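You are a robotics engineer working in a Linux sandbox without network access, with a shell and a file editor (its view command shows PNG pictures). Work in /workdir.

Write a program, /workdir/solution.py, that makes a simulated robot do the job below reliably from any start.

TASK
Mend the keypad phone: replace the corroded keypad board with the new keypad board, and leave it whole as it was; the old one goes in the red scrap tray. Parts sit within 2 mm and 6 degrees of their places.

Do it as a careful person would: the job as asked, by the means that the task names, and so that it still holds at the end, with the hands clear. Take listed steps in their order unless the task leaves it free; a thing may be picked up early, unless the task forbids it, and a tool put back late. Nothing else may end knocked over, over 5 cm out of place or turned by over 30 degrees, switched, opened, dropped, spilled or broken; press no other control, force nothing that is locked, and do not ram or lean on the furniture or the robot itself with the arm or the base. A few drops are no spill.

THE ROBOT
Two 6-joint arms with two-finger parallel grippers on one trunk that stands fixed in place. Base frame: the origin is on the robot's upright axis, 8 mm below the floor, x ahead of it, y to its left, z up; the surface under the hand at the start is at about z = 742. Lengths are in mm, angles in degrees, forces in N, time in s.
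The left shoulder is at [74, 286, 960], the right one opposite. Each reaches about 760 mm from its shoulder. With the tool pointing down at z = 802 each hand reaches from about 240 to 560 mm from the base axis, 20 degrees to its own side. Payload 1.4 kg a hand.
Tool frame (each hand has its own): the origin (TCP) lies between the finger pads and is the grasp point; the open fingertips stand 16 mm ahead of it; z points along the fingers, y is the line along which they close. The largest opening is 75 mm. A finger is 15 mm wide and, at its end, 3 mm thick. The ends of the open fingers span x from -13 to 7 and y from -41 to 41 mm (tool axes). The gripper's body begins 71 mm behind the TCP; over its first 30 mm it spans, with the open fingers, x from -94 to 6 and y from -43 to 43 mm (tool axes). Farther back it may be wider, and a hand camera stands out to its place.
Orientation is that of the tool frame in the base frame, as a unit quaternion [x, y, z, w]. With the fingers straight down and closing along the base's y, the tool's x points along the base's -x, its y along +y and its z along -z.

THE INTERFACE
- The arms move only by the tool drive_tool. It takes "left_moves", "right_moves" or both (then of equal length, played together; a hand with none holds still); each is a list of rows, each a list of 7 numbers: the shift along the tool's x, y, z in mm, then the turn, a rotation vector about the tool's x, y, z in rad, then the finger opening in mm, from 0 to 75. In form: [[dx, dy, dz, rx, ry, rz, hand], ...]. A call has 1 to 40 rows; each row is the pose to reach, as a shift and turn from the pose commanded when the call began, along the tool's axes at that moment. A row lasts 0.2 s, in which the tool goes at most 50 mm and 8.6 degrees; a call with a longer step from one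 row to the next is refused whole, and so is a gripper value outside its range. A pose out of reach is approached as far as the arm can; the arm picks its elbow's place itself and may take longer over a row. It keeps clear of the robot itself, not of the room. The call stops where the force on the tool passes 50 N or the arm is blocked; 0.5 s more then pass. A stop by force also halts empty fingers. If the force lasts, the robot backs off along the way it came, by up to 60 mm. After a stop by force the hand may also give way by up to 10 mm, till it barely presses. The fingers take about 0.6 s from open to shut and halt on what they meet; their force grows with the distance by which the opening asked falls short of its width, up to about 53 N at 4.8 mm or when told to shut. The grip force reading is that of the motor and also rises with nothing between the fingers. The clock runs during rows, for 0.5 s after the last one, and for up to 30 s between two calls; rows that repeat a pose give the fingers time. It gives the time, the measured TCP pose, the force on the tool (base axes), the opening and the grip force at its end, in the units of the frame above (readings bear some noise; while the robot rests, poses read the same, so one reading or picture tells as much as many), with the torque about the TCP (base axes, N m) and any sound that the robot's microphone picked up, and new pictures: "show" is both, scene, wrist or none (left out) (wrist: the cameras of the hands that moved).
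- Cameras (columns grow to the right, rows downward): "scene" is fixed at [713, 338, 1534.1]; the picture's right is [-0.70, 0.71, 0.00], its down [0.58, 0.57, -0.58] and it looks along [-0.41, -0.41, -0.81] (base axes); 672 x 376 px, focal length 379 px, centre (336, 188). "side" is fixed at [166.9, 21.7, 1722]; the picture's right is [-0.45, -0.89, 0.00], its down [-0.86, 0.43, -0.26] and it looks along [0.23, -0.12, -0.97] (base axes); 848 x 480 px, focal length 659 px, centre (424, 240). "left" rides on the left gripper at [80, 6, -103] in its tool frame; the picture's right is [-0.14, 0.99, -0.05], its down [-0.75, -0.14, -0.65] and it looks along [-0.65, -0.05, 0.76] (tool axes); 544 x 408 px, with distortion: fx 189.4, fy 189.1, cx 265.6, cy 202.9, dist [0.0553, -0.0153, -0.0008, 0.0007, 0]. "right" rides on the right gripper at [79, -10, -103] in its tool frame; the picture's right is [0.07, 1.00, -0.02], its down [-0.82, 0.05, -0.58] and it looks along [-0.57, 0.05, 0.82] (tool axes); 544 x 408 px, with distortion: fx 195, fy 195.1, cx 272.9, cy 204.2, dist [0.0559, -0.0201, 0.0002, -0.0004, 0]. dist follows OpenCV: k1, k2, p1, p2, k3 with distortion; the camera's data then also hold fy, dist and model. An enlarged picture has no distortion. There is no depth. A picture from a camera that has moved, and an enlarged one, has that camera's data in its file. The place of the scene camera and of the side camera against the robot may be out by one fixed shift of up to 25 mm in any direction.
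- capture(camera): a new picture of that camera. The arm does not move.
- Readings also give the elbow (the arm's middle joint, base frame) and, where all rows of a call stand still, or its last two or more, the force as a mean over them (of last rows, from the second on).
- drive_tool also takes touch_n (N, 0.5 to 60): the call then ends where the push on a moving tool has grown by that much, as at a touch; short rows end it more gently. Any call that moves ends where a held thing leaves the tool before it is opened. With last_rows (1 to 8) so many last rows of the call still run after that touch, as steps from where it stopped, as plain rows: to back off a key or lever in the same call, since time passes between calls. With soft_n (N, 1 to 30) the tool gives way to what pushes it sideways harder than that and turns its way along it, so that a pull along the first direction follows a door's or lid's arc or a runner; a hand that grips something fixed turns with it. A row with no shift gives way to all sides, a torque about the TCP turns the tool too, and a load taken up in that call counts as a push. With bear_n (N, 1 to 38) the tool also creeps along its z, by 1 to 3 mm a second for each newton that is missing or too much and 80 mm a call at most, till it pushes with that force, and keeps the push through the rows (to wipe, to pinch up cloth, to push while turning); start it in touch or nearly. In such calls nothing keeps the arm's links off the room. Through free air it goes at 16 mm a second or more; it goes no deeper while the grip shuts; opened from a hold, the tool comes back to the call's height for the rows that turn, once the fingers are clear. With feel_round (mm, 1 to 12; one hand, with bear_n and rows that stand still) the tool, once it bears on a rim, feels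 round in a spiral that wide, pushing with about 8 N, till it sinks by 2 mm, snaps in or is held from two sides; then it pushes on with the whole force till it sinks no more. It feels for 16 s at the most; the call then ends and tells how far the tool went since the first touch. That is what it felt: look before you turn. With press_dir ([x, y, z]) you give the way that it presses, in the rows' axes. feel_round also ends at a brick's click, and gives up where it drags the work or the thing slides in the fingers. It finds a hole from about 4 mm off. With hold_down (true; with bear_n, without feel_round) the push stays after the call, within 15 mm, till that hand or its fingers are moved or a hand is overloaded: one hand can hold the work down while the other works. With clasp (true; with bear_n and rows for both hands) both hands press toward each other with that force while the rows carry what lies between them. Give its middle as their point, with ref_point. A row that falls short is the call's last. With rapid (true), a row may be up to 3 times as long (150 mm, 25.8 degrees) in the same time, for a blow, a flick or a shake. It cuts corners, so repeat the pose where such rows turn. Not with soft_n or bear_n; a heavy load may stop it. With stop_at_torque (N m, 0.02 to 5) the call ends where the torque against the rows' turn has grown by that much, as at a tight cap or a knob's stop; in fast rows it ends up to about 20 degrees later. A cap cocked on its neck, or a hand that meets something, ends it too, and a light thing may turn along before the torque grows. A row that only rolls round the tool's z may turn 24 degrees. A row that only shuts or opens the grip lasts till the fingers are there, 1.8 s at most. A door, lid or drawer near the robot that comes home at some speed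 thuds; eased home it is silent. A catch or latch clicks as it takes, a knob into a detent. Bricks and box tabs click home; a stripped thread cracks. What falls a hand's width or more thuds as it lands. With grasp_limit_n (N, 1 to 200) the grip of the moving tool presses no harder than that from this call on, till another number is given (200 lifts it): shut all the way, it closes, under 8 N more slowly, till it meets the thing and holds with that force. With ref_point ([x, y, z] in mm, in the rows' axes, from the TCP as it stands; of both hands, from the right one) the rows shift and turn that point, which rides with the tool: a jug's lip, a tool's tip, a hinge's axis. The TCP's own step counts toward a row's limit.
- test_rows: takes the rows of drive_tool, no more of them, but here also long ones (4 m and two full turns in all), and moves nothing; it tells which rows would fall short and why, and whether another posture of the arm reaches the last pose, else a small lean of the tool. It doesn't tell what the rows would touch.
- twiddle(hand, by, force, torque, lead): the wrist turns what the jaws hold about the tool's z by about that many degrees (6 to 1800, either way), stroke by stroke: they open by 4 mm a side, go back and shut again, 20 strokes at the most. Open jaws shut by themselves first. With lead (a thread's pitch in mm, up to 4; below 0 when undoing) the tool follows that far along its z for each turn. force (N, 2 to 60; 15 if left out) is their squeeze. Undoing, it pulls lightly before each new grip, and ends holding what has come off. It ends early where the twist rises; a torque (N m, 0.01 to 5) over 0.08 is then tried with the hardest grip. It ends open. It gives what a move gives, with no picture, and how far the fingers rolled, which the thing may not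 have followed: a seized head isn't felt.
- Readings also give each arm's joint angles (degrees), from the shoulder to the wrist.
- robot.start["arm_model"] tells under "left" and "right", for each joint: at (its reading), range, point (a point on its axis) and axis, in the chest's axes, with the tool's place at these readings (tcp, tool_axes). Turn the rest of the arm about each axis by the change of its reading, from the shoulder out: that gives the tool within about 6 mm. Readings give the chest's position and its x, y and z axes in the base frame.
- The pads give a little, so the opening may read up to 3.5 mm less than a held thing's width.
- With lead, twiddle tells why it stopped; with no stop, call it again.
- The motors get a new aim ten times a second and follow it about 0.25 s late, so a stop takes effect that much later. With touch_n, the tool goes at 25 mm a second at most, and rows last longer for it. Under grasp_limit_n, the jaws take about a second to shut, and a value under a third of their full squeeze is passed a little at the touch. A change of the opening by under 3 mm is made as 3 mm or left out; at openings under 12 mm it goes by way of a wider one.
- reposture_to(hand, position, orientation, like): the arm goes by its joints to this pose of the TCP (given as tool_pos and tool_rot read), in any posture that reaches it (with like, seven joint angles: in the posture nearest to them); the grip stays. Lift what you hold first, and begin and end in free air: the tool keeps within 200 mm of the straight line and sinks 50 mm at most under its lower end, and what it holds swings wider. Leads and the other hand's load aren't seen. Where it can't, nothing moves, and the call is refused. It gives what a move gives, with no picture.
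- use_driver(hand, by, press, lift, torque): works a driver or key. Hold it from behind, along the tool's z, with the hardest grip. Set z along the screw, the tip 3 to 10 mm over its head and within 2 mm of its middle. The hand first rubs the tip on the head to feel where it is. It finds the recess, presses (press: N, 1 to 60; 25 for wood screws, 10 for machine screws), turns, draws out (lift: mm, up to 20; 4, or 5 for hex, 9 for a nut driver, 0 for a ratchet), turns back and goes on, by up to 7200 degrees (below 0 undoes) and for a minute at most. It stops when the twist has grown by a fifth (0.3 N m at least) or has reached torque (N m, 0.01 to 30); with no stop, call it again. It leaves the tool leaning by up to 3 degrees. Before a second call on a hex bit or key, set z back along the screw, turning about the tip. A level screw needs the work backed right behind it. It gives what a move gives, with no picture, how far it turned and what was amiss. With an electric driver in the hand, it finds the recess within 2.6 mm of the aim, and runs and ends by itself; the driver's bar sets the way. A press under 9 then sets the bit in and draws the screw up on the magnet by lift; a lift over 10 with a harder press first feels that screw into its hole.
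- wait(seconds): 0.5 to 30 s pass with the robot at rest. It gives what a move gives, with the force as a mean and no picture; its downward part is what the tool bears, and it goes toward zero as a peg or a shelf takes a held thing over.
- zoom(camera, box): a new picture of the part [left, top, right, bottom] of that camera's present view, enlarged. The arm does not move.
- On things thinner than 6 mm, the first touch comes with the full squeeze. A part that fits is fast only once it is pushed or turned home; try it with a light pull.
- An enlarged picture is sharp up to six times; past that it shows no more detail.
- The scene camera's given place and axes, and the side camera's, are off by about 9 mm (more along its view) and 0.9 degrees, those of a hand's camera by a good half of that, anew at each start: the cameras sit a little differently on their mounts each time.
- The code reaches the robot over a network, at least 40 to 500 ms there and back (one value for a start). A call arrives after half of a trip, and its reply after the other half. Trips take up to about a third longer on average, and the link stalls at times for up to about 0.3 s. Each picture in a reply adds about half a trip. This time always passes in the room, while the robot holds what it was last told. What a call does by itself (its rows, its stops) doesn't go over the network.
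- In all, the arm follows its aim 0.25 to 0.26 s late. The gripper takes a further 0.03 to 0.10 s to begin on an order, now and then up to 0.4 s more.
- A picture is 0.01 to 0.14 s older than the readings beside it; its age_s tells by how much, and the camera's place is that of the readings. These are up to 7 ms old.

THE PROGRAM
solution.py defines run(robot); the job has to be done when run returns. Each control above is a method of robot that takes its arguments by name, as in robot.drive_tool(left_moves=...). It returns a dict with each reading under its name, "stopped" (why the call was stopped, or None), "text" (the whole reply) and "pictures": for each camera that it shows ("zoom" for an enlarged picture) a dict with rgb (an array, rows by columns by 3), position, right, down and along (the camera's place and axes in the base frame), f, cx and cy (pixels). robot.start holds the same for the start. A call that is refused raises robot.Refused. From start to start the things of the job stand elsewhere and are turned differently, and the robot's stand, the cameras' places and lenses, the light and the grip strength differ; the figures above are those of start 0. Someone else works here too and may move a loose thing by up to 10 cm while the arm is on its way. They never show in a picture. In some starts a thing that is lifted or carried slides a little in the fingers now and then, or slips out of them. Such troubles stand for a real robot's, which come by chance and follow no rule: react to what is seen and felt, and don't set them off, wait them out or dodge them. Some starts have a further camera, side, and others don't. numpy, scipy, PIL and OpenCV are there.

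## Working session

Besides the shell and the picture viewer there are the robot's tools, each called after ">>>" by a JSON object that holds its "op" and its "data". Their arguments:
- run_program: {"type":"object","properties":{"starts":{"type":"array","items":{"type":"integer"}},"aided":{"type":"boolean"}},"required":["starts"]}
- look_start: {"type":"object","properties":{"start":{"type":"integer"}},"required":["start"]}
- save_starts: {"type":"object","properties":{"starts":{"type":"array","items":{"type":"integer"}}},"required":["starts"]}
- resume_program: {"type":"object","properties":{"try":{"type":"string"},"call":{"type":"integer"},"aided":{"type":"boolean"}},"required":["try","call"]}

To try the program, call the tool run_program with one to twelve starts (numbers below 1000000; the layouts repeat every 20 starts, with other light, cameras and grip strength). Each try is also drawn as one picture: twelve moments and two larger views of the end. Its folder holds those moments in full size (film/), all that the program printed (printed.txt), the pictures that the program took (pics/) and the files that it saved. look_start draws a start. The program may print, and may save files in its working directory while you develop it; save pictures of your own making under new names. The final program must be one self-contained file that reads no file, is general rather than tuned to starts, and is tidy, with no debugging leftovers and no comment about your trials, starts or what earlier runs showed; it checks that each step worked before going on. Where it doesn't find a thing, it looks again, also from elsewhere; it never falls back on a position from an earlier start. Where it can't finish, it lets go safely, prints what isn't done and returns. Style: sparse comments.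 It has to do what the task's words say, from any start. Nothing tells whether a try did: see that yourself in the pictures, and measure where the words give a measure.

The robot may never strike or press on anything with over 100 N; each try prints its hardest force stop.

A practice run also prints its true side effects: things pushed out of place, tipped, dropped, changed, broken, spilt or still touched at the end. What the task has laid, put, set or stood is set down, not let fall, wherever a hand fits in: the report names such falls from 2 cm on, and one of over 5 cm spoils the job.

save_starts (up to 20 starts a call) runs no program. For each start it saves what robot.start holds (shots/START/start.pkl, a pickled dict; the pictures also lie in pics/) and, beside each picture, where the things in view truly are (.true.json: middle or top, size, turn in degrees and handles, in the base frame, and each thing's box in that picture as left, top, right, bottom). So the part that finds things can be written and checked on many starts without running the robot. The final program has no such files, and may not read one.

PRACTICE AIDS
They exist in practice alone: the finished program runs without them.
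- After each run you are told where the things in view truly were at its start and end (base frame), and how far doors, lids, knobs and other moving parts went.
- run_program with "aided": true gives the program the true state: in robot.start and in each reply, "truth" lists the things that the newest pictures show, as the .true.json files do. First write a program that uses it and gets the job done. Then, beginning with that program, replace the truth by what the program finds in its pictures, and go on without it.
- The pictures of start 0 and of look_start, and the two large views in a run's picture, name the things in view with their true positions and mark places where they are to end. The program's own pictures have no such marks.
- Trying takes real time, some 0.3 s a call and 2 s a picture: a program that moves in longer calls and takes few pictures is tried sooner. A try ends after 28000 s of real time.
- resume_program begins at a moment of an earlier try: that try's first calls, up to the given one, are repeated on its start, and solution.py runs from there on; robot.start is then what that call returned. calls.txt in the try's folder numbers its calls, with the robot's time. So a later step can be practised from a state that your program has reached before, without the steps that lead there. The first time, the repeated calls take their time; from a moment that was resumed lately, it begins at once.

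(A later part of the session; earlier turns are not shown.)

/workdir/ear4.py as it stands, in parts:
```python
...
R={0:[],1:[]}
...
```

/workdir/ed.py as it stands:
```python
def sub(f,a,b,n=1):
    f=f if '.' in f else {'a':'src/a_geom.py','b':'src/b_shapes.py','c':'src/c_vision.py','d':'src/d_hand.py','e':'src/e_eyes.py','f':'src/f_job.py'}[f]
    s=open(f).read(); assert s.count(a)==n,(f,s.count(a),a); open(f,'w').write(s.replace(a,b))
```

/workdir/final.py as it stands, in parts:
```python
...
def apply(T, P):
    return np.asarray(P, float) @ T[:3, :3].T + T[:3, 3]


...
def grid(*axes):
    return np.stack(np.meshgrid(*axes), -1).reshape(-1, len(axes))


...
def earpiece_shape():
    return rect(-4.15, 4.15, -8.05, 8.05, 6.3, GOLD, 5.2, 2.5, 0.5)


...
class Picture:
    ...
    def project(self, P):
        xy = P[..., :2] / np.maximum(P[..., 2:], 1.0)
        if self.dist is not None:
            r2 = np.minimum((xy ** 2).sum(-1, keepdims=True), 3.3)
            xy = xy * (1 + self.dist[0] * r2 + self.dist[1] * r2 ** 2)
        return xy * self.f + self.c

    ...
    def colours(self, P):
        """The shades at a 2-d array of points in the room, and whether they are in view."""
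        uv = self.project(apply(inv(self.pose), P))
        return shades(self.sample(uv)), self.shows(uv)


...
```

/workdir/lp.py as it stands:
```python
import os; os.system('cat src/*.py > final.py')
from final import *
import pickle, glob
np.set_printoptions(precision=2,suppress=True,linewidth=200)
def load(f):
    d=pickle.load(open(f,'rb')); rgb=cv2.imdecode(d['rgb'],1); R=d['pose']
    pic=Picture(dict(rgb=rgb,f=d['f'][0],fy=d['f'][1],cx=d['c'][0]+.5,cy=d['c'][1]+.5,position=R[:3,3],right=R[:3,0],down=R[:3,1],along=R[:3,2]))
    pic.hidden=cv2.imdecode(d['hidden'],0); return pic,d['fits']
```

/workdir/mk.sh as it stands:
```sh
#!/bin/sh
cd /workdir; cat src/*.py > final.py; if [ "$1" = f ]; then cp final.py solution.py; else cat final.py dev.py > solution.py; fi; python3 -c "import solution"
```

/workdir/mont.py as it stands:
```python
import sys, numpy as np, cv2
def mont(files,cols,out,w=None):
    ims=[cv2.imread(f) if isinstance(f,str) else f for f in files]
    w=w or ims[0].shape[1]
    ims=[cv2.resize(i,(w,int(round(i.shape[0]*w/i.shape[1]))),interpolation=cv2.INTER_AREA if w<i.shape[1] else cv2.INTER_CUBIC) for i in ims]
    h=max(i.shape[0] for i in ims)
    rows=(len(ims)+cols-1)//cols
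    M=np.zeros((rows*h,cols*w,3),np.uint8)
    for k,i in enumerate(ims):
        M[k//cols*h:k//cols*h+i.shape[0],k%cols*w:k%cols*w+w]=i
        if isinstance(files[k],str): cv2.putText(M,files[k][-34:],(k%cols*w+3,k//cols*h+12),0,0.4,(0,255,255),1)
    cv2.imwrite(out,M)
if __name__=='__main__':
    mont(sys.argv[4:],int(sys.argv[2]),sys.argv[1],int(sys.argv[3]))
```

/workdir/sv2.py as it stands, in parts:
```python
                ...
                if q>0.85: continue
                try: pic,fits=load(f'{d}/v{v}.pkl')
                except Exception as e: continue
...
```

```bash
cd /workdir && for s in 4 5; do grep "earpiece r 4 q 0.[7-9]" runs/064_start$s/printed.txt | tail -3 | cut -c1-125; done; cat > eg.py <<'E'
from lp import *
import re,sys
from mont import mont
ims=[]
def one(d,v):
    pic,fits=load(f'{d}/v{v}.pkl')
    n=len(earpiece_shape()); F=[x for x in fits if len(x[0])==n]
    f=max(F,key=lambda x:x[-1]); R=f[-2]; pic.pose=np.eye(4)
    xs, ys = np.arange(-4.5, 4.6, 0.15), np.arange(-7.5, 7.6, 0.15)
    P = grid(xs, ys, [6.3]).reshape(len(ys), len(xs), 3)
    red = pic.colours(apply(R, P))[0][..., 0]
    inner = np.all(np.abs(P[..., :2]) < (2, 4), axis=-1)
    dark = red < 0.55 * red[inner].min() + 0.45 * np.percentile(red, 70)
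    labels = cv2.connectedComponents(dark.astype(np.uint8))[1]
    grille = P[labels == labels[inner][red[inner].argmin()]][:, :2]
    ev=np.linalg.eigvalsh(np.cov(grille.T,bias=True))
    u,w=pic.project(apply(R,[0,0,3])); r=int(pic.f[0]/R[2,3]*16)
    im=cv2.resize(cv2.getRectSubPix(pic.rgb[...,::-1].copy(),(2*r,2*r),(float(u),float(w))),(300,300),interpolation=cv2.INTER_CUBIC)
    cv2.putText(im,f'{d[-6:]} {v} q{f[-1]:.2f} {ev[0]:.1f} {ev[1]:.1f}',(3,14),0,.5,(0,255,255),1); ims.append(im)
for a in sys.argv[1:]:
    d,vs=a.split(':')
    for v in vs.split(','): one('runs/'+d,v)
mont(ims,5,'/tmp/m.jpg')
E
a=$(grep "earpiece r 4 q 0.[7-9]" runs/064_start4/printed.txt | tail -2 | awk '{print substr($1,2)}' | paste -sd,); b=$(grep "earpiece r 4 q 0.[7-9]" runs/064_start5/printed.txt | tail -2 | awk '{print substr($1,2)}' | paste -sd,)
python eg.py 064_start2:037,054,064,070,073,087 064_start4:077,113,125,$a 064_start5:$b
```

```text
   v224 r earpiece r 4 q 0.74 [ 0.1 -2.   0.   0.   0.  -0.4] (293.4,-164.1,737.5 y-4.3 t0.0)
   v269 r earpiece r 4 q 0.78 [ 0.2 -2.1  0.   0.   0.   0.2] (294.2,-164.3,737.5 y-4.5 t0.0)
   v281 r earpiece r 4 q 0.78 [-0.1  0.2  0.   0.   0.  -0.1] (293.9,-163.7,737.5 y-0.0 t0.0)
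   v123 r earpiece r 4 q 0.91 [-0.5 -0.   0.   0.   0.   0.9] (531.8,-62.8,747.5 y11.7 t0.0)
   v124 r earpiece r 4 q 0.94 [0.6 0.1 0.  0.  0.  0.6] (532.3,-62.6,747.5 y12.3 t0.0)
   v127 r earpiece r 4 q 0.86 [-0.1 -0.5  0.   0.  -0.  -1.6] (531.1,-64.2,750.5 y8.9 t0.4)
```

View /tmp/m.jpg

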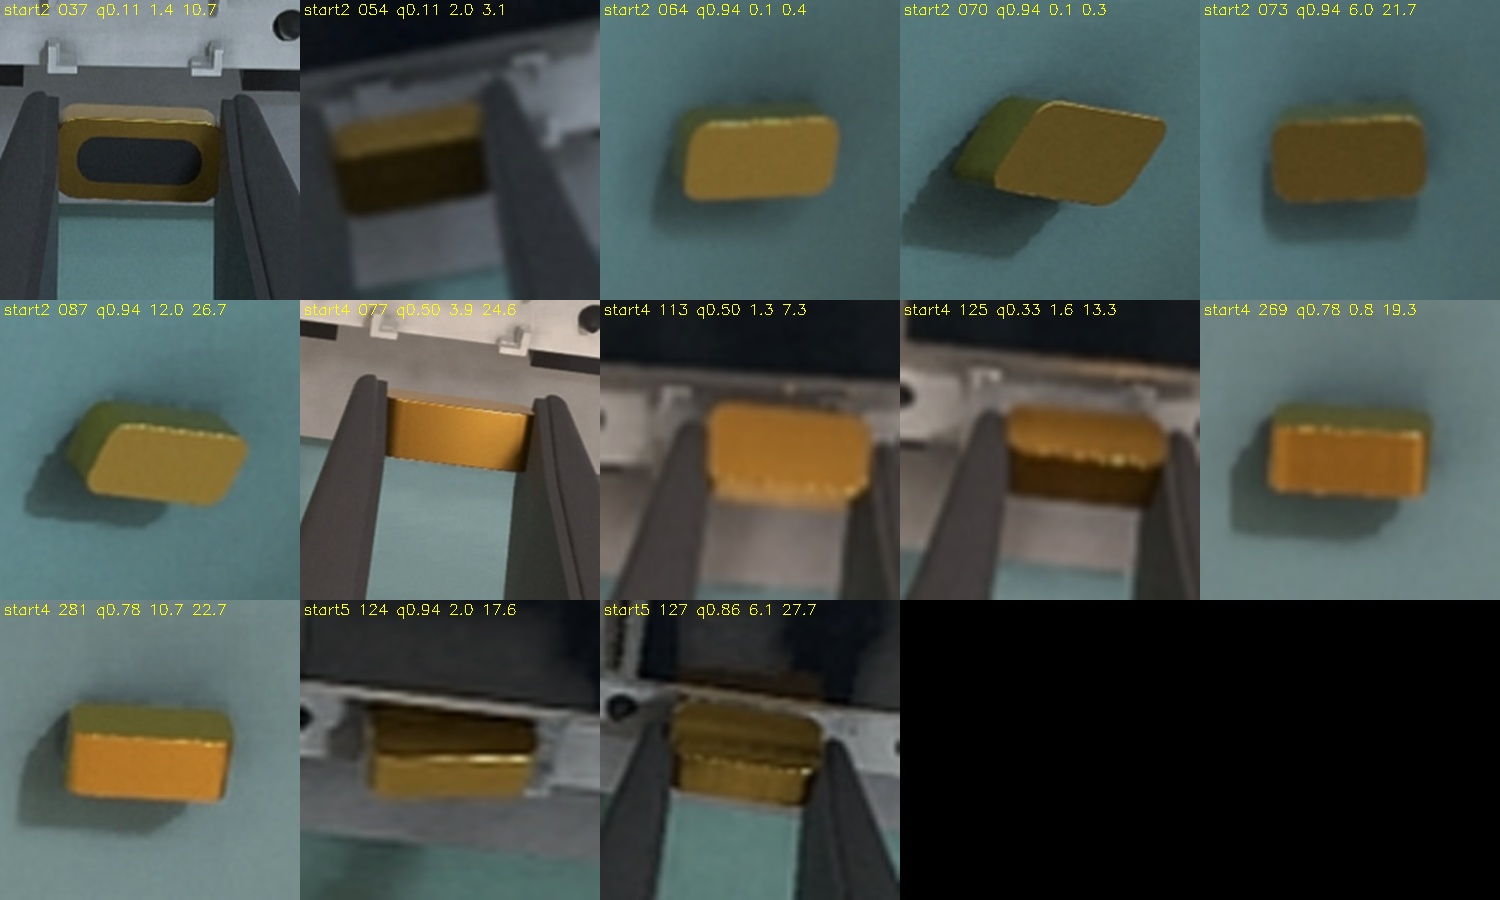

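```bash
cd /workdir && cat > e_.py <<'E'
from ed import sub
sub('e','GOLD, (50.1, 3.4), 3, 8, 8)','GOLD, (50.1, 3.4), 3, 8, 18)')
E
python e_.py; grep -n -B14 -A12 "^Snag: the right arm stopped" runs/064_start92/printed.txt | cut -c1-150; ./mk.sh f; rm -rf bak/src065; cp -r src bak/src065; cp solution.py bak/solution065.py; md5sum solution.py; python -m pyflakes solution.py 2>&1 | head; grep -n "#" solution.py | cut -c1-170; grep -n "open(\|pickle\|truth\|imwrite" solution.py
```

```text
90-    go l (250.0,400.0,918.8 y0.0 t0.0) err [-2.3 -0.7 -6.2] [ 0.2  0.5 -0.1] short -6.2 F [-0.1 -1.4 -1.5]  e121
91-    go r (416.8,-26.1,773.4 y-5.4 t0.3) err [ 1.2 -0.5 -0.4] [0.  0.  0.2] short -0.4 F [ 0.9 -0.2  1.2] shto e65
92-   v019 r front cover r 4 q 0.84 [ 0.1 -0.2  1.4 -3.3 -0.2 -0.1] (376.6,-23.0,754.4 y-5.7 t3.4)
93-   v019 r phone holder r 4 q 0.50 [ 0.   0.2  0.1 -0.1 -0.   0.1] (375.4,-22.2,736.8 y-5.2 t0.1)
94-   v019 r phone holder r 25 q 0.50 [ 0.   0.2  0.1 -0.1 -0.   0.1] (375.4,-22.2,736.8 y-5.2 t0.1)
95-   v019 r phone holder r 12 q 0.50 [ 0.   0.2  0.1 -0.1 -0.   0.1] (375.4,-22.2,736.8 y-5.2 t0.1)
96-     in holder front cover [ 1.3 -0.7 11.  -3.3 -0.2 -0.5] [ 2.  12.7]
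97-> keys False q 0.73 [-1.3 -1.5  2.8 -3.3 -0.2 -1. ] cover [ 1.3 -0.7 11.  -3.3 -0.2 -0.5]
98-    go r (418.0,-27.0,783.9 y-5.8 t0.3) err [-0.1 -0.1  0.5] [ 0.   0.  -0.1] short 0.5 F [ 0.8  0.8 -0.4] shto e64
99-    go r (417.9,-27.1,792.4 y-5.7 t0.3) err [-0.7 -1.2 -2. ] [0.1 0.2 0.3] short -1.9 F [ 1.2  0.  -0.8] se e64
100-   v020 r front cover r 4 q 0.68 [-0.  -0.   0.   0.2  0.  -0.2] (375.8,-24.4,772.0 y-6.2 t3.3)
101-     in holder front cover [ 0.5 -2.  28.7 -3.3  0.1 -0.9] [ 3.1 30.2]
102-> put_on_table right (300.9,-120.9,728.8 y-6.2 t0.0) t 148
103-   !! 152 right None stopped in row 8 (right hand): the held thing left the tool; the commanded pose is now the measured one [ 0.8  0.  -0.9]
104:Snag: the right arm stopped in row 8 (right hand): the held thing left the tool; the commanded pose is now the measured one.
105-> empty_hands t 152
106-   fingers 12.0 12.0
107-    go r (346.7,-116.1,798.8 y-5.8 t2.6) err [-1.1 -0.7 -1. ] [0.  0.1 0. ] short -1.0 F [ 1.1 -0.6  0.1] se e106
108-> take_off front cover t 159
109-> search front cover t 159
110-    go r (306.4,-111.7,914.8 y-5.3 t0.0) err [-3.4 -3.7 -5.1] [0.2 1.4 0.1] short -5.0 F [ 0.6 -1.  -1.4]  e100
111-> spot right front cover True t 162
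112-   v021 r front cover r 14 q 0.18 [ 1.5  1.4 -2.7  2.9  2.  -0.1] (338.5,-77.6,732.1 y177.8 t3.5)
113-   v021 r front cover r 14 q 0.67 [-3.1 -1.5  1.5  2.8 -0.9  0.1] (336.9,-77.6,736.3 y-2.1 t3.0)
114-   v021 r front cover r 4 q 0.98 [ 0.5  1.6 -1.2  5.4 -0.2  0. ] (337.5,-75.9,735.2 y-2.1 t8.3)
115-> pick front cover right 0 0 t 162
116-    go r (337.2,-83.9,790.8 y-2.1 t8.3) err [ 0.9  0.  -0.3] [-0.   0.   0.2] short -0.3 F [ 0.3 -0.7  0.5] se e108
e9378be7d93cc76d21162527f9dfc0be  solution.py
python3.13: No module named pyflakes
15:# ---------------------------------------------------------------- geometry
95:# ---------------------------------------------------------------- what the things look like
96:# A shape is a table of edge points: place, tangent, outward normal, height of the wall below, tone.
97:# A tone weighs log R, G, B and strong redness so that the inside of the edge scores higher than the outside.
98:# Sizes are nominal, x points to the display end; the true scale is measured at run time.
224:# ---------------------------------------------------------------- pictures
419:# ---------------------------------------------------------------- the arms
430:SHELF = (168, 855)  # front and top of the robot's own platform
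432:STIFFNESS = np.array([80, 80, 80, 10, 10, 10]) * 1000.0  # N mm / rad
433:# Swinging the command to and fro across each joint's friction lets the joint creep to the middle.
461:        self.limits[2, 0] = 32  # the elbow stays bent
644:# ---------------------------------------------------------------- where things are
646:PLATE = 8        # thickness of the holder's plate
647:SURE = 0.62      # share of edge points that a fit needs
648:ROOM = (10, 18)  # free margin round a thing: at its ends, and at its sides for the fingers
668:        self.table = 740.0  # a rough figure until the holder has been seen
683:    # -------- getting about
736:    # -------- looking
761:            if grille and thing is hand.held:  # the fingers hide much of its outline
806:            if not self.track(hand, pic, hand.held) and hand.held is not self.keypad:  # a grip squashes its keys
845:            if not self.calibrated:  # the distance is uncertain
914:    # -------- first survey
995:# ---------------------------------------------------------------- the repair
997:# Ways for both hands to be at the phone with 1 to 2 cm between them: the lean of the hand that
998:# pulls the cover, then the direction, lean and roll of the hand that holds the phone down.
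1001:HOLD_DOWN = np.array([2.5, 0, -14])  # N
1006:    # -------- planning
1032:    # -------- taking
1097:            stroke = pose(shift + 12 * shift / np.linalg.norm(shift))  # the soft arm trails its command
1125:        if part is self.earpiece:  # the fingers have to pass the display
1151:    # -------- putting
1177:            goal = goal @ pose(turn=(0, 2.5, 0))  # the earpiece's end lands first, since a jolt can unseat it
1227:            for _ in range(5 if part is self.earpiece else 1):  # nothing guides the earpiece in
1237:    # -------- the cover's snap fit
1331:    # -------- the steps
1357:            obstacle = None if obstacle else self.obstacle(part)  # a grasp is tried after each slide
```

>>> {"op": "run_program", "data": {"starts": [100,101,102,103,104,105,106,107,108,109]}}

```text
start 100: the program ran to its end; ended at 683 s after 238 calls; force stops 0; side effects: none; picture: runs/065_start100/film.png
truly, at the start (base frame, mm): new keypad board middle [394.0, -358.0, 752.0], turned 97.0 degrees; grey rubber keypad middle [374.0, -99.0, 772.0], turned -101.0 degrees; small phone display middle [420.0, -108.0, 770.0], turned -101.0 degrees; black back shell middle [398.0, -104.0, 759.0], turned -101.0 degrees; orange front cover middle [398.0, -104.0, 766.0], turned -101.0 degrees; scrap top [499.0, 174.0, 746.0], turned -106.0 degrees; narrow board rest middle [389.0, -360.0, 746.0], turned -90.0 degrees; red scrap tray middle [499.0, 174.0, 755.0], turned -106.0 degrees; leaflet middle [632.0, -152.0, 877.0], turned -102.0 degrees
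truly, at the end (base frame, mm): new keypad board middle [398.0, -104.0, 761.0], turned -101.0 degrees; white mid frame middle [398.0, -104.0, 766.0], turned -101.0 degrees; grey rubber keypad middle [375.0, -99.0, 772.0], turned -101.0 degrees; small phone display middle [421.0, -108.0, 770.0], turned -101.0 degrees; gold earpiece middle [448.0, -114.0, 770.0], turned -101.0 degrees; black back shell middle [398.0, -104.0, 759.0], turned -101.0 degrees; orange front cover middle [398.0, -104.0, 766.0], turned -102.0 degrees; corroded keypad board middle [502.0, 174.0, 748.0], turned -106.0 degrees; scrap top [500.0, 176.0, 746.0], turned -106.0 degrees; narrow board rest middle [389.0, -360.0, 746.0], turned -90.0 degrees; red scrap tray middle [500.0, 176.0, 755.0], turned -106.0 degrees
Snag: the new board isn't seen where it was put.
The phone is mended and the corroded board is in the scrap tray.

start 101: the program ran to its end; ended at 558 s after 201 calls; force stops 0; side effects: none; picture: runs/065_start101/film.png
truly, at the start (base frame, mm): new keypad board middle [455.0, -299.0, 746.0], turned -54.0 degrees; grey rubber keypad middle [370.0, 7.0, 764.0], turned -91.0 degrees; small phone display middle [415.0, 6.0, 762.0], turned -91.0 degrees; black back shell middle [393.0, 7.0, 753.0], turned -91.0 degrees; orange front cover middle [393.0, 7.0, 759.0], turned -91.0 degrees; scrap top [437.0, 322.0, 740.0], turned -70.0 degrees; narrow board rest middle [459.0, -298.0, 740.0], turned -48.0 degrees; red scrap tray middle [437.0, 322.0, 749.0], turned -70.0 degrees; leaflet middle [694.0, 16.0, 875.0], turned -89.0 degrees
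truly, at the end (base frame, mm): new keypad board middle [393.0, 6.0, 754.0], turned -91.0 degrees; grey rubber keypad middle [371.0, 7.0, 764.0], turned -90.0 degrees; small phone display middle [415.0, 6.0, 762.0], turned -90.0 degrees; black back shell middle [393.0, 7.0, 753.0], turned -91.0 degrees; orange front cover middle [393.0, 7.0, 759.0], turned -90.0 degrees; corroded keypad board middle [439.0, 323.0, 742.0], turned -70.0 degrees; scrap top [436.0, 322.0, 740.0], turned -70.0 degrees; red scrap tray middle [436.0, 322.0, 749.0], turned -70.0 degrees; narrow board rest middle [459.0, -298.0, 740.0], turned -48.0 degrees; coiled cable middle [368.0, 713.0, 907.0]; privacy film pack middle [136.0, -671.0, 644.0], turned -1.0 degrees; screen glass pack middle [131.0, -702.0, 646.0], turned -2.0 degrees
truly, parts that move: bottom right small parts cabinet drawer slides from 0 (shut) to 125 (open) mm: 0 at the start, 0 to 0 on the way, 0 at the end
The phone is mended and the corroded board is in the scrap tray.

start 102: the program ran to its end; ended at 637 s after 236 calls; force stops 0; side effects: none; picture: runs/065_start102/film.png
truly, at the start (base frame, mm): new keypad board middle [523.0, -307.0, 746.0], turned 98.0 degrees; grey rubber keypad middle [323.0, -42.0, 764.0], turned -91.0 degrees; small phone display middle [367.0, -43.0, 763.0], turned -91.0 degrees; black back shell middle [345.0, -42.0, 753.0], turned -91.0 degrees; orange front cover middle [345.0, -42.0, 759.0], turned -91.0 degrees; scrap top [461.0, 188.0, 740.0], turned -106.0 degrees; red scrap tray middle [461.0, 188.0, 749.0], turned -106.0 degrees; narrow board rest middle [519.0, -308.0, 740.0], turned -109.0 degrees; leaflet middle [647.0, -30.0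, 871.0], turned -93.0 degrees
truly, at the end (base frame, mm): new keypad board middle [345.0, -43.0, 754.0], turned -91.0 degrees; white mid frame middle [346.0, -43.0, 759.0], turned -91.0 degrees; grey rubber keypad middle [323.0, -42.0, 764.0], turned -91.0 degrees; small phone display middle [367.0, -43.0, 763.0], turned -91.0 degrees; gold earpiece middle [395.0, -43.0, 763.0], turned -91.0 degrees; black back shell middle [345.0, -42.0, 753.0], turned -91.0 degrees; orange front cover middle [345.0, -42.0, 759.0], turned -91.0 degrees; corroded keypad board middle [461.0, 188.0, 742.0], turned -106.0 degrees; scrap top [461.0, 188.0, 740.0], turned -106.0 degrees; coiled cable middle [307.0, 678.0, 907.0]; narrow board rest middle [519.0, -308.0, 740.0], turned -109.0 degrees; red scrap tray middle [461.0, 188.0, 749.0], turned -106.0 degrees; bottom right small parts cabinet drawer middle [535.0, 690.0, 930.0], slid to 0.0 (shut 0.0, open 125.0); third right small parts cabinet drawer middle [535.0, 690.0, 1003.0], slid to 0.0 (shut 0.0, open 125.0); second right small parts cabinet drawer middle [535.0, 690.0, 1076.0], slid to 0.0 (shut 0.0, open 125.0)
truly, parts that move: bottom right small parts cabinet drawer slides from 0 (shut) to 125 (open) mm: 0 at the start, 0 to 0 on the way, 0 at the end; third right small parts cabinet drawer slides from 0 (shut) to 125 (open) mm: 0 at the start, 0 to 0 on the way, 0 at the end; second right small parts cabinet drawer slides from 0 (shut) to 125 (open) mm: 0 at the start, 0 to 0 on the way, 0 at the end
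The phone is mended and the corroded board is in the scrap tray.

start 103: the program ran to its end; ended at 767 s after 264 calls; force stops 0; side effects: none; picture: runs/065_start103/film.png
truly, at the start (base frame, mm): new keypad board middle [573.0, -173.0, 741.0], turned 90.0 degrees; grey rubber keypad middle [386.0, 85.0, 760.0], turned -85.0 degrees; small phone display middle [432.0, 89.0, 759.0], turned -85.0 degrees; black back shell middle [410.0, 87.0, 748.0], turned -85.0 degrees; orange front cover middle [410.0, 87.0, 755.0], turned -85.0 degrees; scrap top [501.0, 401.0, 736.0], turned -107.0 degrees; red scrap tray middle [501.0, 401.0, 744.0], turned -107.0 degrees; narrow board rest middle [569.0, -178.0, 736.0], turned -90.0 degrees; leaflet middle [680.0, 105.0, 865.0], turned -76.0 degrees
truly, at the end (base frame, mm): new keypad board middle [409.0, 87.0, 750.0], turned -85.0 degrees; white mid frame middle [410.0, 87.0, 755.0], turned -85.0 degrees; grey rubber keypad middle [387.0, 84.0, 760.0], turned -85.0 degrees; small phone display middle [432.0, 89.0, 759.0], turned -85.0 degrees; gold earpiece middle [460.0, 91.0, 759.0], turned -85.0 degrees; black back shell middle [410.0, 87.0, 748.0], turned -85.0 degrees; orange front cover middle [410.0, 87.0, 755.0], turned -85.0 degrees; corroded keypad board middle [502.0, 404.0, 738.0], turned -106.0 degrees; scrap top [502.0, 405.0, 736.0], turned -107.0 degrees; red scrap tray middle [502.0, 405.0, 744.0], turned -107.0 degrees; privacy film pack middle [219.0, -612.0, 640.0], turned 5.0 degrees; screen glass pack middle [217.0, -643.0, 640.0], turned 4.0 degrees; earpiece pack middle [212.0, -675.0, 629.0], turned 5.0 degrees; privacy film pack middle [234.0, -701.0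, 635.0], turned 4.0 degrees; lens guard pack middle [231.0, -730.0, 633.0], turned 5.0 degrees; narrow board rest middle [569.0, -178.0, 736.0], turned -90.0 degrees
Snag: the right arm stopped in row 10 (right hand): the held thing left the tool; the commanded pose is now the measured one.
Snag: the grip on the new board is 0.0 mm wide.
The phone is mended and the corroded board is in the scrap tray.

start 104: the program ran to its end; ended at 601 s after 219 calls; force stops 0; side effects: none; picture: runs/065_start104/film.png
truly, at the start (base frame, mm): new keypad board middle [321.0, -403.0, 753.0], turned -95.0 degrees; grey rubber keypad middle [269.0, -70.0, 772.0], turned -95.0 degrees; small phone display middle [314.0, -74.0, 770.0], turned -95.0 degrees; black back shell middle [292.0, -72.0, 760.0], turned -95.0 degrees; orange front cover middle [292.0, -72.0, 767.0], turned -95.0 degrees; scrap top [400.0, 220.0, 747.0], turned -148.0 degrees; narrow board rest middle [327.0, -401.0, 748.0], turned -95.0 degrees; leaflet middle [516.0, -99.0, 870.0], turned -102.0 degrees; red scrap tray middle [400.0, 220.0, 755.0], turned -148.0 degrees
truly, at the end (base frame, mm): new keypad board middle [292.0, -72.0, 762.0], turned -95.0 degrees; white mid frame middle [292.0, -72.0, 766.0], turned -95.0 degrees; grey rubber keypad middle [270.0, -70.0, 772.0], turned -95.0 degrees; small phone display middle [315.0, -74.0, 770.0], turned -95.0 degrees; gold earpiece middle [342.0, -77.0, 770.0], turned -95.0 degrees; black back shell middle [292.0, -72.0, 760.0], turned -95.0 degrees; orange front cover middle [292.0, -72.0, 767.0], turned -95.0 degrees; corroded keypad board middle [402.0, 214.0, 749.0], turned -148.0 degrees; scrap top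 [400.0, 221.0, 747.0], turned -148.0 degrees; narrow board rest middle [327.0, -401.0, 748.0], turned -95.0 degrees; coiled cable middle [347.0, 634.0, 915.0]; red scrap tray middle [400.0, 221.0, 755.0], turned -148.0 degrees; bottom right small parts cabinet drawer middle [537.0, 644.0, 937.0], slid to 0.0 (shut 0.0, open 125.0); third right small parts cabinet drawer middle [537.0, 644.0, 1010.0], slid to 0.0 (shut 0.0, open 125.0); leaflet middle [516.0, -99.0, 870.0], turned -102.0 degrees; second right small parts cabinet drawer middle [537.0, 644.0, 1083.0], slid to 0.0 (shut 0.0, open 125.0)
truly, parts that move: bottom right small parts cabinet drawer slides from 0 (shut) to 125 (open) mm: 0 at the start, 0 to 0 on the way, 0 at the end; third right small parts cabinet drawer slides from 0 (shut) to 125 (open) mm: 0 at the start, 0 to 0 on the way, 0 at the end; second right small parts cabinet drawer slides from 0 (shut) to 125 (open) mm: 0 at the start, 0 to 0 on the way, 0 at the end
The phone is mended and the corroded board is in the scrap tray.

start 105: the program ran to its end; ended at 573 s after 215 calls; force stops 0; side effects: none; picture: runs/065_start105/film.png
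truly, at the start (base frame, mm): new keypad board middle [520.0, -190.0, 736.0], turned -75.0 degrees; grey rubber keypad middle [457.0, -71.0, 754.0], turned -79.0 degrees; small phone display middle [500.0, -63.0, 752.0], turned -79.0 degrees; black back shell middle [479.0, -67.0, 742.0], turned -79.0 degrees; orange front cover middle [479.0, -67.0, 749.0], turned -79.0 degrees; scrap top [517.0, 303.0, 730.0], turned -95.0 degrees; narrow board rest middle [515.0, -192.0, 730.0], turned -45.0 degrees; red scrap tray middle [517.0, 303.0, 738.0], turned -95.0 degrees
truly, at the end (base frame, mm): new keypad board middle [480.0, -67.0, 744.0], turned -79.0 degrees; white mid frame middle [479.0, -67.0, 748.0], turned -79.0 degrees; grey rubber keypad middle [458.0, -71.0, 754.0], turned -79.0 degrees; small phone display middle [500.0, -63.0, 752.0], turned -79.0 degrees; gold earpiece middle [527.0, -57.0, 752.0], turned -79.0 degrees; black back shell middle [479.0, -67.0, 742.0], turned -79.0 degrees; orange front cover middle [479.0, -67.0, 749.0], turned -80.0 degrees; corroded keypad board middle [519.0, 302.0, 732.0], turned -95.0 degrees; scrap top [520.0, 304.0, 730.0], turned -94.0 degrees; coiled cable middle [299.0, 667.0, 897.0]; red scrap tray middle [520.0, 304.0, 738.0], turned -94.0 degrees; narrow board rest middle [515.0, -192.0, 730.0], turned -45.0 degrees; bottom right small parts cabinet drawer middle [520.0, 688.0, 920.0], slid to 0.0 (shut 0.0, open 125.0); third right small parts cabinet drawer middle [520.0, 688.0, 993.0], slid to 0.0 (shut 0.0, open 125.0); second right small parts cabinet drawer middle [520.0, 688.0, 1066.0], slid to 0.0 (shut 0.0, open 125.0)
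truly, parts that move: bottom right small parts cabinet drawer slides from 0 (shut) to 125 (open) mm: 0 at the start, 0 to 0 on the way, 0 at the end; third right small parts cabinet drawer slides from 0 (shut) to 125 (open) mm: 0 at the start, 0 to 0 on the way, 0 at the end; second right small parts cabinet drawer slides from 0 (shut) to 125 (open) mm: 0 at the start, 0 to 0 on the way, 0 at the end; top drawer slides from 0 (shut) to 475 (open) mm: 0 at the start, 0 to 0 on the way, 0 at the end
The phone is mended and the corroded board is in the scrap tray.

start 106: the program ran to its end; ended at 570 s after 220 calls; force stops 0; side effects: none; picture: runs/065_start106/film.png
truly, at the start (base frame, mm): new keypad board middle [479.0, -320.0, 752.0], turned 113.0 degrees; grey rubber keypad middle [299.0, -40.0, 770.0], turned -96.0 degrees; small phone display middle [342.0, -45.0, 768.0], turned -96.0 degrees; black back shell middle [321.0, -43.0, 759.0], turned -96.0 degrees; orange front cover middle [321.0, -43.0, 765.0], turned -96.0 degrees; scrap top [452.0, 287.0, 747.0], turned -102.0 degrees; narrow board rest middle [475.0, -318.0, 747.0], turned -93.0 degrees; leaflet middle [577.0, -57.0, 872.0], turned -102.0 degrees; red scrap tray middle [452.0, 287.0, 755.0], turned -102.0 degrees
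truly, at the end (base frame, mm): new keypad board middle [321.0, -42.0, 760.0], turned -95.0 degrees; white mid frame middle [322.0, -43.0, 765.0], turned -96.0 degrees; grey rubber keypad middle [299.0, -40.0, 770.0], turned -96.0 degrees; small phone display middle [343.0, -45.0, 768.0], turned -96.0 degrees; gold earpiece middle [369.0, -47.0, 768.0], turned -96.0 degrees; black back shell middle [321.0, -43.0, 759.0], turned -96.0 degrees; orange front cover middle [321.0, -43.0, 765.0], turned -96.0 degrees; corroded keypad board middle [455.0, 288.0, 748.0], turned -102.0 degrees; scrap top [452.0, 288.0, 747.0], turned -102.0 degrees; narrow board rest middle [475.0, -318.0, 747.0], turned -93.0 degrees; red scrap tray middle [452.0, 288.0, 755.0], turned -102.0 degrees; coiled cable middle [417.0, 711.0, 914.0]; bottom right small parts cabinet drawer middle [573.0, 670.0, 937.0], slid to 0.0 (shut 0.0, open 125.0); third right small parts cabinet drawer middle [573.0, 670.0, 1010.0], slid to 0.0 (shut 0.0, open 125.0)
truly, parts that move: bottom right small parts cabinet drawer slides from 0 (shut) to 125 (open) mm: 0 at the start, 0 to 0 on the way, 0 at the end; third right small parts cabinet drawer slides from 0 (shut) to 125 (open) mm: 0 at the start, 0 to 0 on the way, 0 at the end; second right small parts cabinet drawer slides from 0 (shut) to 125 (open) mm: 0 at the start, 0 to 0 on the way, 0 at the end
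The phone is mended and the corroded board is in the scrap tray.

start 107: the program ran to its end; ended at 551 s after 222 calls; force stops 0; side effects: none; picture: runs/065_start107/film.png
truly, at the start (base frame, mm): new keypad board middle [313.0, -505.0, 743.0], turned 113.0 degrees; grey rubber keypad middle [326.0, -189.0, 762.0], turned -102.0 degrees; small phone display middle [371.0, -199.0, 760.0], turned -102.0 degrees; black back shell middle [349.0, -194.0, 750.0], turned -102.0 degrees; orange front cover middle [349.0, -194.0, 756.0], turned -102.0 degrees; scrap top [511.0, 106.0, 737.0], turned -111.0 degrees; narrow board rest middle [315.0, -502.0, 737.0], turned -52.0 degrees; leaflet middle [598.0, -229.0, 866.0], turned -105.0 degrees; red scrap tray middle [511.0, 106.0, 745.0], turned -111.0 degrees
truly, at the end (base frame, mm): new keypad board middle [350.0, -194.0, 751.0], turned -102.0 degrees; white mid frame middle [349.0, -194.0, 756.0], turned -102.0 degrees; grey rubber keypad middle [327.0, -189.0, 762.0], turned -102.0 degrees; small phone display middle [372.0, -199.0, 760.0], turned -102.0 degrees; gold earpiece middle [399.0, -205.0, 760.0], turned -102.0 degrees; black back shell middle [349.0, -194.0, 750.0], turned -102.0 degrees; orange front cover middle [349.0, -194.0, 756.0], turned -102.0 degrees; corroded keypad board middle [517.0, 99.0, 739.0], turned -111.0 degrees; scrap top [512.0, 106.0, 737.0], turned -111.0 degrees; narrow board rest middle [315.0, -502.0, 737.0], turned -52.0 degrees; leaflet middle [598.0, -229.0, 866.0], turned -105.0 degrees; red scrap tray middle [512.0, 106.0, 745.0], turned -111.0 degrees
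truly, parts that move: top drawer slides from 0 (shut) to 475 (open) mm: 0 at the start, 0 to 0 on the way, 0 at the end; bottom right small parts cabinet drawer slides from 0 (shut) to 125 (open) mm: 0 at the start, 0 to 0 on the way, 0 at the end
The phone is mended and the corroded board is in the scrap tray.

start 108: the program ran to its end; ended at 572 s after 225 calls; force stops 0; side effects: none; picture: runs/065_start108/film.png
truly, at the start (base frame, mm): new keypad board middle [443.0, -297.0, 743.0], turned 96.0 degrees; grey rubber keypad middle [353.0, -16.0, 761.0], turned -93.0 degrees; small phone display middle [398.0, -19.0, 759.0], turned -93.0 degrees; black back shell middle [376.0, -18.0, 749.0], turned -93.0 degrees; orange front cover middle [376.0, -18.0, 756.0], turned -93.0 degrees; scrap top [447.0, 312.0, 737.0], turned -143.0 degrees; red scrap tray middle [447.0, 312.0, 745.0], turned -143.0 degrees; narrow board rest middle [441.0, -300.0, 737.0], turned -113.0 degrees; leaflet middle [621.0, -7.0, 859.0], turned -91.0 degrees
truly, at the end (base frame, mm): new keypad board middle [377.0, -17.0, 751.0], turned -93.0 degrees; grey rubber keypad middle [354.0, -17.0, 761.0], turned -93.0 degrees; small phone display middle [399.0, -19.0, 759.0], turned -93.0 degrees; black back shell middle [376.0, -18.0, 749.0], turned -93.0 degrees; orange front cover middle [376.0, -18.0, 756.0], turned -93.0 degrees; corroded keypad board middle [449.0, 314.0, 738.0], turned -143.0 degrees; scrap top [447.0, 313.0, 737.0], turned -142.0 degrees; red scrap tray middle [447.0, 313.0, 745.0], turned -142.0 degrees; narrow board rest middle [441.0, -300.0, 737.0], turned -113.0 degrees; coiled cable middle [341.0, 748.0, 904.0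]; privacy film pack middle [91.0, -684.0, 640.0], turned -3.0 degrees; screen glass pack middle [84.0, -714.0, 642.0], turned -4.0 degrees
truly, parts that move: bottom right small parts cabinet drawer slides from 0 (shut) to 125 (open) mm: 0 at the start, 0 to 0 on the way, 0 at the end; third right small parts cabinet drawer slides from 0 (shut) to 125 (open) mm: 0 at the start, 0 to 0 on the way, 0 at the end; second right small parts cabinet drawer slides from 0 (shut) to 125 (open) mm: 0 at the start, 0 to 0 on the way, 0 at the end
The phone is mended and the corroded board is in the scrap tray.

start 109: the program ran to its end; ended at 546 s after 206 calls; force stops 0; side effects: none; picture: runs/065_start109/film.png
truly, at the start (base frame, mm): new keypad board middle [455.0, -394.0, 742.0], turned -100.0 degrees; grey rubber keypad middle [321.0, -40.0, 760.0], turned -104.0 degrees; small phone display middle [364.0, -51.0, 758.0], turned -104.0 degrees; black back shell middle [343.0, -46.0, 748.0], turned -104.0 degrees; orange front cover middle [343.0, -46.0, 754.0], turned -104.0 degrees; scrap top [483.0, 225.0, 736.0], turned -155.0 degrees; narrow board rest middle [452.0, -390.0, 736.0], turned -99.0 degrees; leaflet middle [634.0, -104.0, 866.0], turned -108.0 degrees; red scrap tray middle [483.0, 225.0, 744.0], turned -155.0 degrees
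truly, at the end (base frame, mm): new keypad board middle [343.0, -46.0, 750.0], turned -104.0 degrees; white mid frame middle [343.0, -46.0, 754.0], turned -104.0 degrees; grey rubber keypad middle [321.0, -40.0, 760.0], turned -104.0 degrees; small phone display middle [364.0, -51.0, 758.0], turned -104.0 degrees; black back shell middle [343.0, -46.0, 748.0], turned -104.0 degrees; orange front cover middle [343.0, -46.0, 754.0], turned -104.0 degrees; corroded keypad board middle [481.0, 227.0, 737.0], turned -155.0 degrees; scrap top [483.0, 225.0, 736.0], turned -155.0 degrees; narrow board rest middle [452.0, -390.0, 736.0], turned -99.0 degrees; red scrap tray middle [483.0, 225.0, 744.0], turned -155.0 degrees
The phone is mended and the corroded board is in the scrap tray.
```

```bash
cd /workdir; cat ear2.py; python ear2.py 065
```

```text
import sys, glob, numpy as np, cv2, warnings
from multiprocessing import Pool
from ear import *
warnings.simplefilter('ignore')
def grille(pic,T,k=9):
    X,Y=np.meshgrid(np.arange(45.8,58,1/k),np.arange(-9,9,1/k),indexing='ij')
    im=cv2.remap(pic.smooth,pic.project(S.apply(T,np.stack([X,Y,X*0+9.7],-1))).astype('f'),None,cv2.INTER_CUBIC)
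    R=im[...,0]; c=R[int(4.5*k)-6:int(4.5*k)+6,9*k-20:9*k+20].min()
    gold=np.median(R[(im[...,0]>1.7*im[...,2])]) 
    n,l,st,cc=cv2.connectedComponentsWithStats((R<c+0.3*(gold-c)).astype('u1'))
    if n<2: return np.full(4,np.nan)
    i=1+st[1:,4].argmax(); P=np.c_[X[l==i],Y[l==i]]; m=P.mean(0); v=np.linalg.eigh(np.cov(P.T))[1][:,1]; v*=np.sign(v[1])
    return np.r_[m-(50.1,0),np.degrees(np.arctan2(-v[0],v[1])),len(P)/k/k]
def one(d):
    out=[]
    for f in sorted(glob.glob(d+'/pics/*zoom.png'))[18:]:
        pic=load(f)
        try: q,T=frame_pose(pic)
        except Exception: continue
        if q<0.6 or not pic.shows(pic.project(S.apply(T,[(56,0,9.7)]))).all(): continue
        out.append((f[-12:-9],q,grille(pic,T),rectified(pic,T),T))
    return out
if __name__=='__main__':
    ds=sorted(sum((glob.glob(f'runs/{a}_*') for a in sys.argv[1:]),[]))
    with Pool(4) as p: res=p.map(one,ds)
    import pickle; pickle.dump(dict(zip(ds,res)),open('/tmp/ear2.pkl','wb'))
    ims=[]
    for d,o in zip(ds,res):
        if not o: print(d,'none'); continue
        print(d[5:],'first',o[0][0],o[0][2],'last',o[-1][0],o[-1][2],'yaws',np.array([x[2][2] for x in o]).round())
        im=o[-1][3].copy(); cv2.putText(im,d[9:]+' '+o[-1][0],(3,14),0,.5,(0,0,255),1); ims.append(im)
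    mont(ims,5,'/tmp/ear.jpg')
065_start100 first 109 [ 0.2  0.   0.2 35.8] last 243 [ 0.3  0.3  0.4 36.9] yaws [ 0. -0. -0. -0.  0. -0.  0.  0. -0. -0.  0.  0.  1. -0.  0.]
065_start101 first 107 [ 0.1 -0.  -0.5 28.9] last 214 [ 0.1 -0.1 -0.3 30.3] yaws [-0. -0.  0. -0. -0.  0.  0.  0.  1. -1.  0. -0.  0. -0. -0. -0.]
065_start102 first 106 [ 0.2  0.  -0.2 30.7] last 250 [ 0.  -0.4  0.1 31.4] yaws [-0. -0. -0. -0. -0.  7.  8.  0.  0.  0. -1.  0. -0. -0.  0.  0.  0.]
065_start103 first 099 [-0.2  0.1 -0.1 31.9] last 255 [-0.2  0.4  0.3 31.7] yaws [-0. -1. -2. -8. -7.  4.  4.  8. -2. -2. -0.  4.  0. -0. -0. -0.  0.]
065_start104 first 102 [ 0.1 -0.  -0.1 32.1] last 222 [-0.2 -0.   0.  26.5] yaws [-0.  0. -0.  0.  0.  1. -2. -4. -4. -4. -3. -4. -4. -1. -5.  0.  3.  6.  0.  0.  0.  0.  0.  0.  0.  0.]
065_start105 first 103 [-0.3 -0.  -0.3 34.9] last 205 [ 0.5  0.3  0.4 35.4] yaws [-0. -0. -1. -0.  1.  1.  1. -0. -1. -0.  0.  0.  0.  0.]
065_start106 first 094 [ 0.3  0.   0.5 36.2] last 211 [-0.  -0.1  0.5 36.7] yaws [ 1. -0.  0. -0.  0.  0.  3.  5.  0. -0.  0.  1.  0. -0.  0.  0.  1.]
065_start107 first 105 [ 0.1  0.  -0.2 35.6] last 214 [ 0.1 -0.4  0.4 35.2] yaws [ -0.  -1.   0. -17.  -5.   0.   0.  14.  -0.   0.   0.  -0.   0.   0.   0.   0.]
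065_start108 first 100 [ 0.5  0.4  0.2 31.6] last 232 [ 0.3 -0.2  0.6 33.3] yaws [ 0. -0. -0. -0.  0. -0. -0. -0. -0.  1. -0.  0.  0.  1.  1.  1.  1.]
065_start109 first 100 [ 0.2  0.  -0.2 38.5] last 205 [ 0.1 -0.3 -0.2 38.6] yaws [-0. -0.  0.  0.  0.  7.  8. -0. -0. -0. -0.  0. -0. -0.  0. -0. -0. -0.]
```

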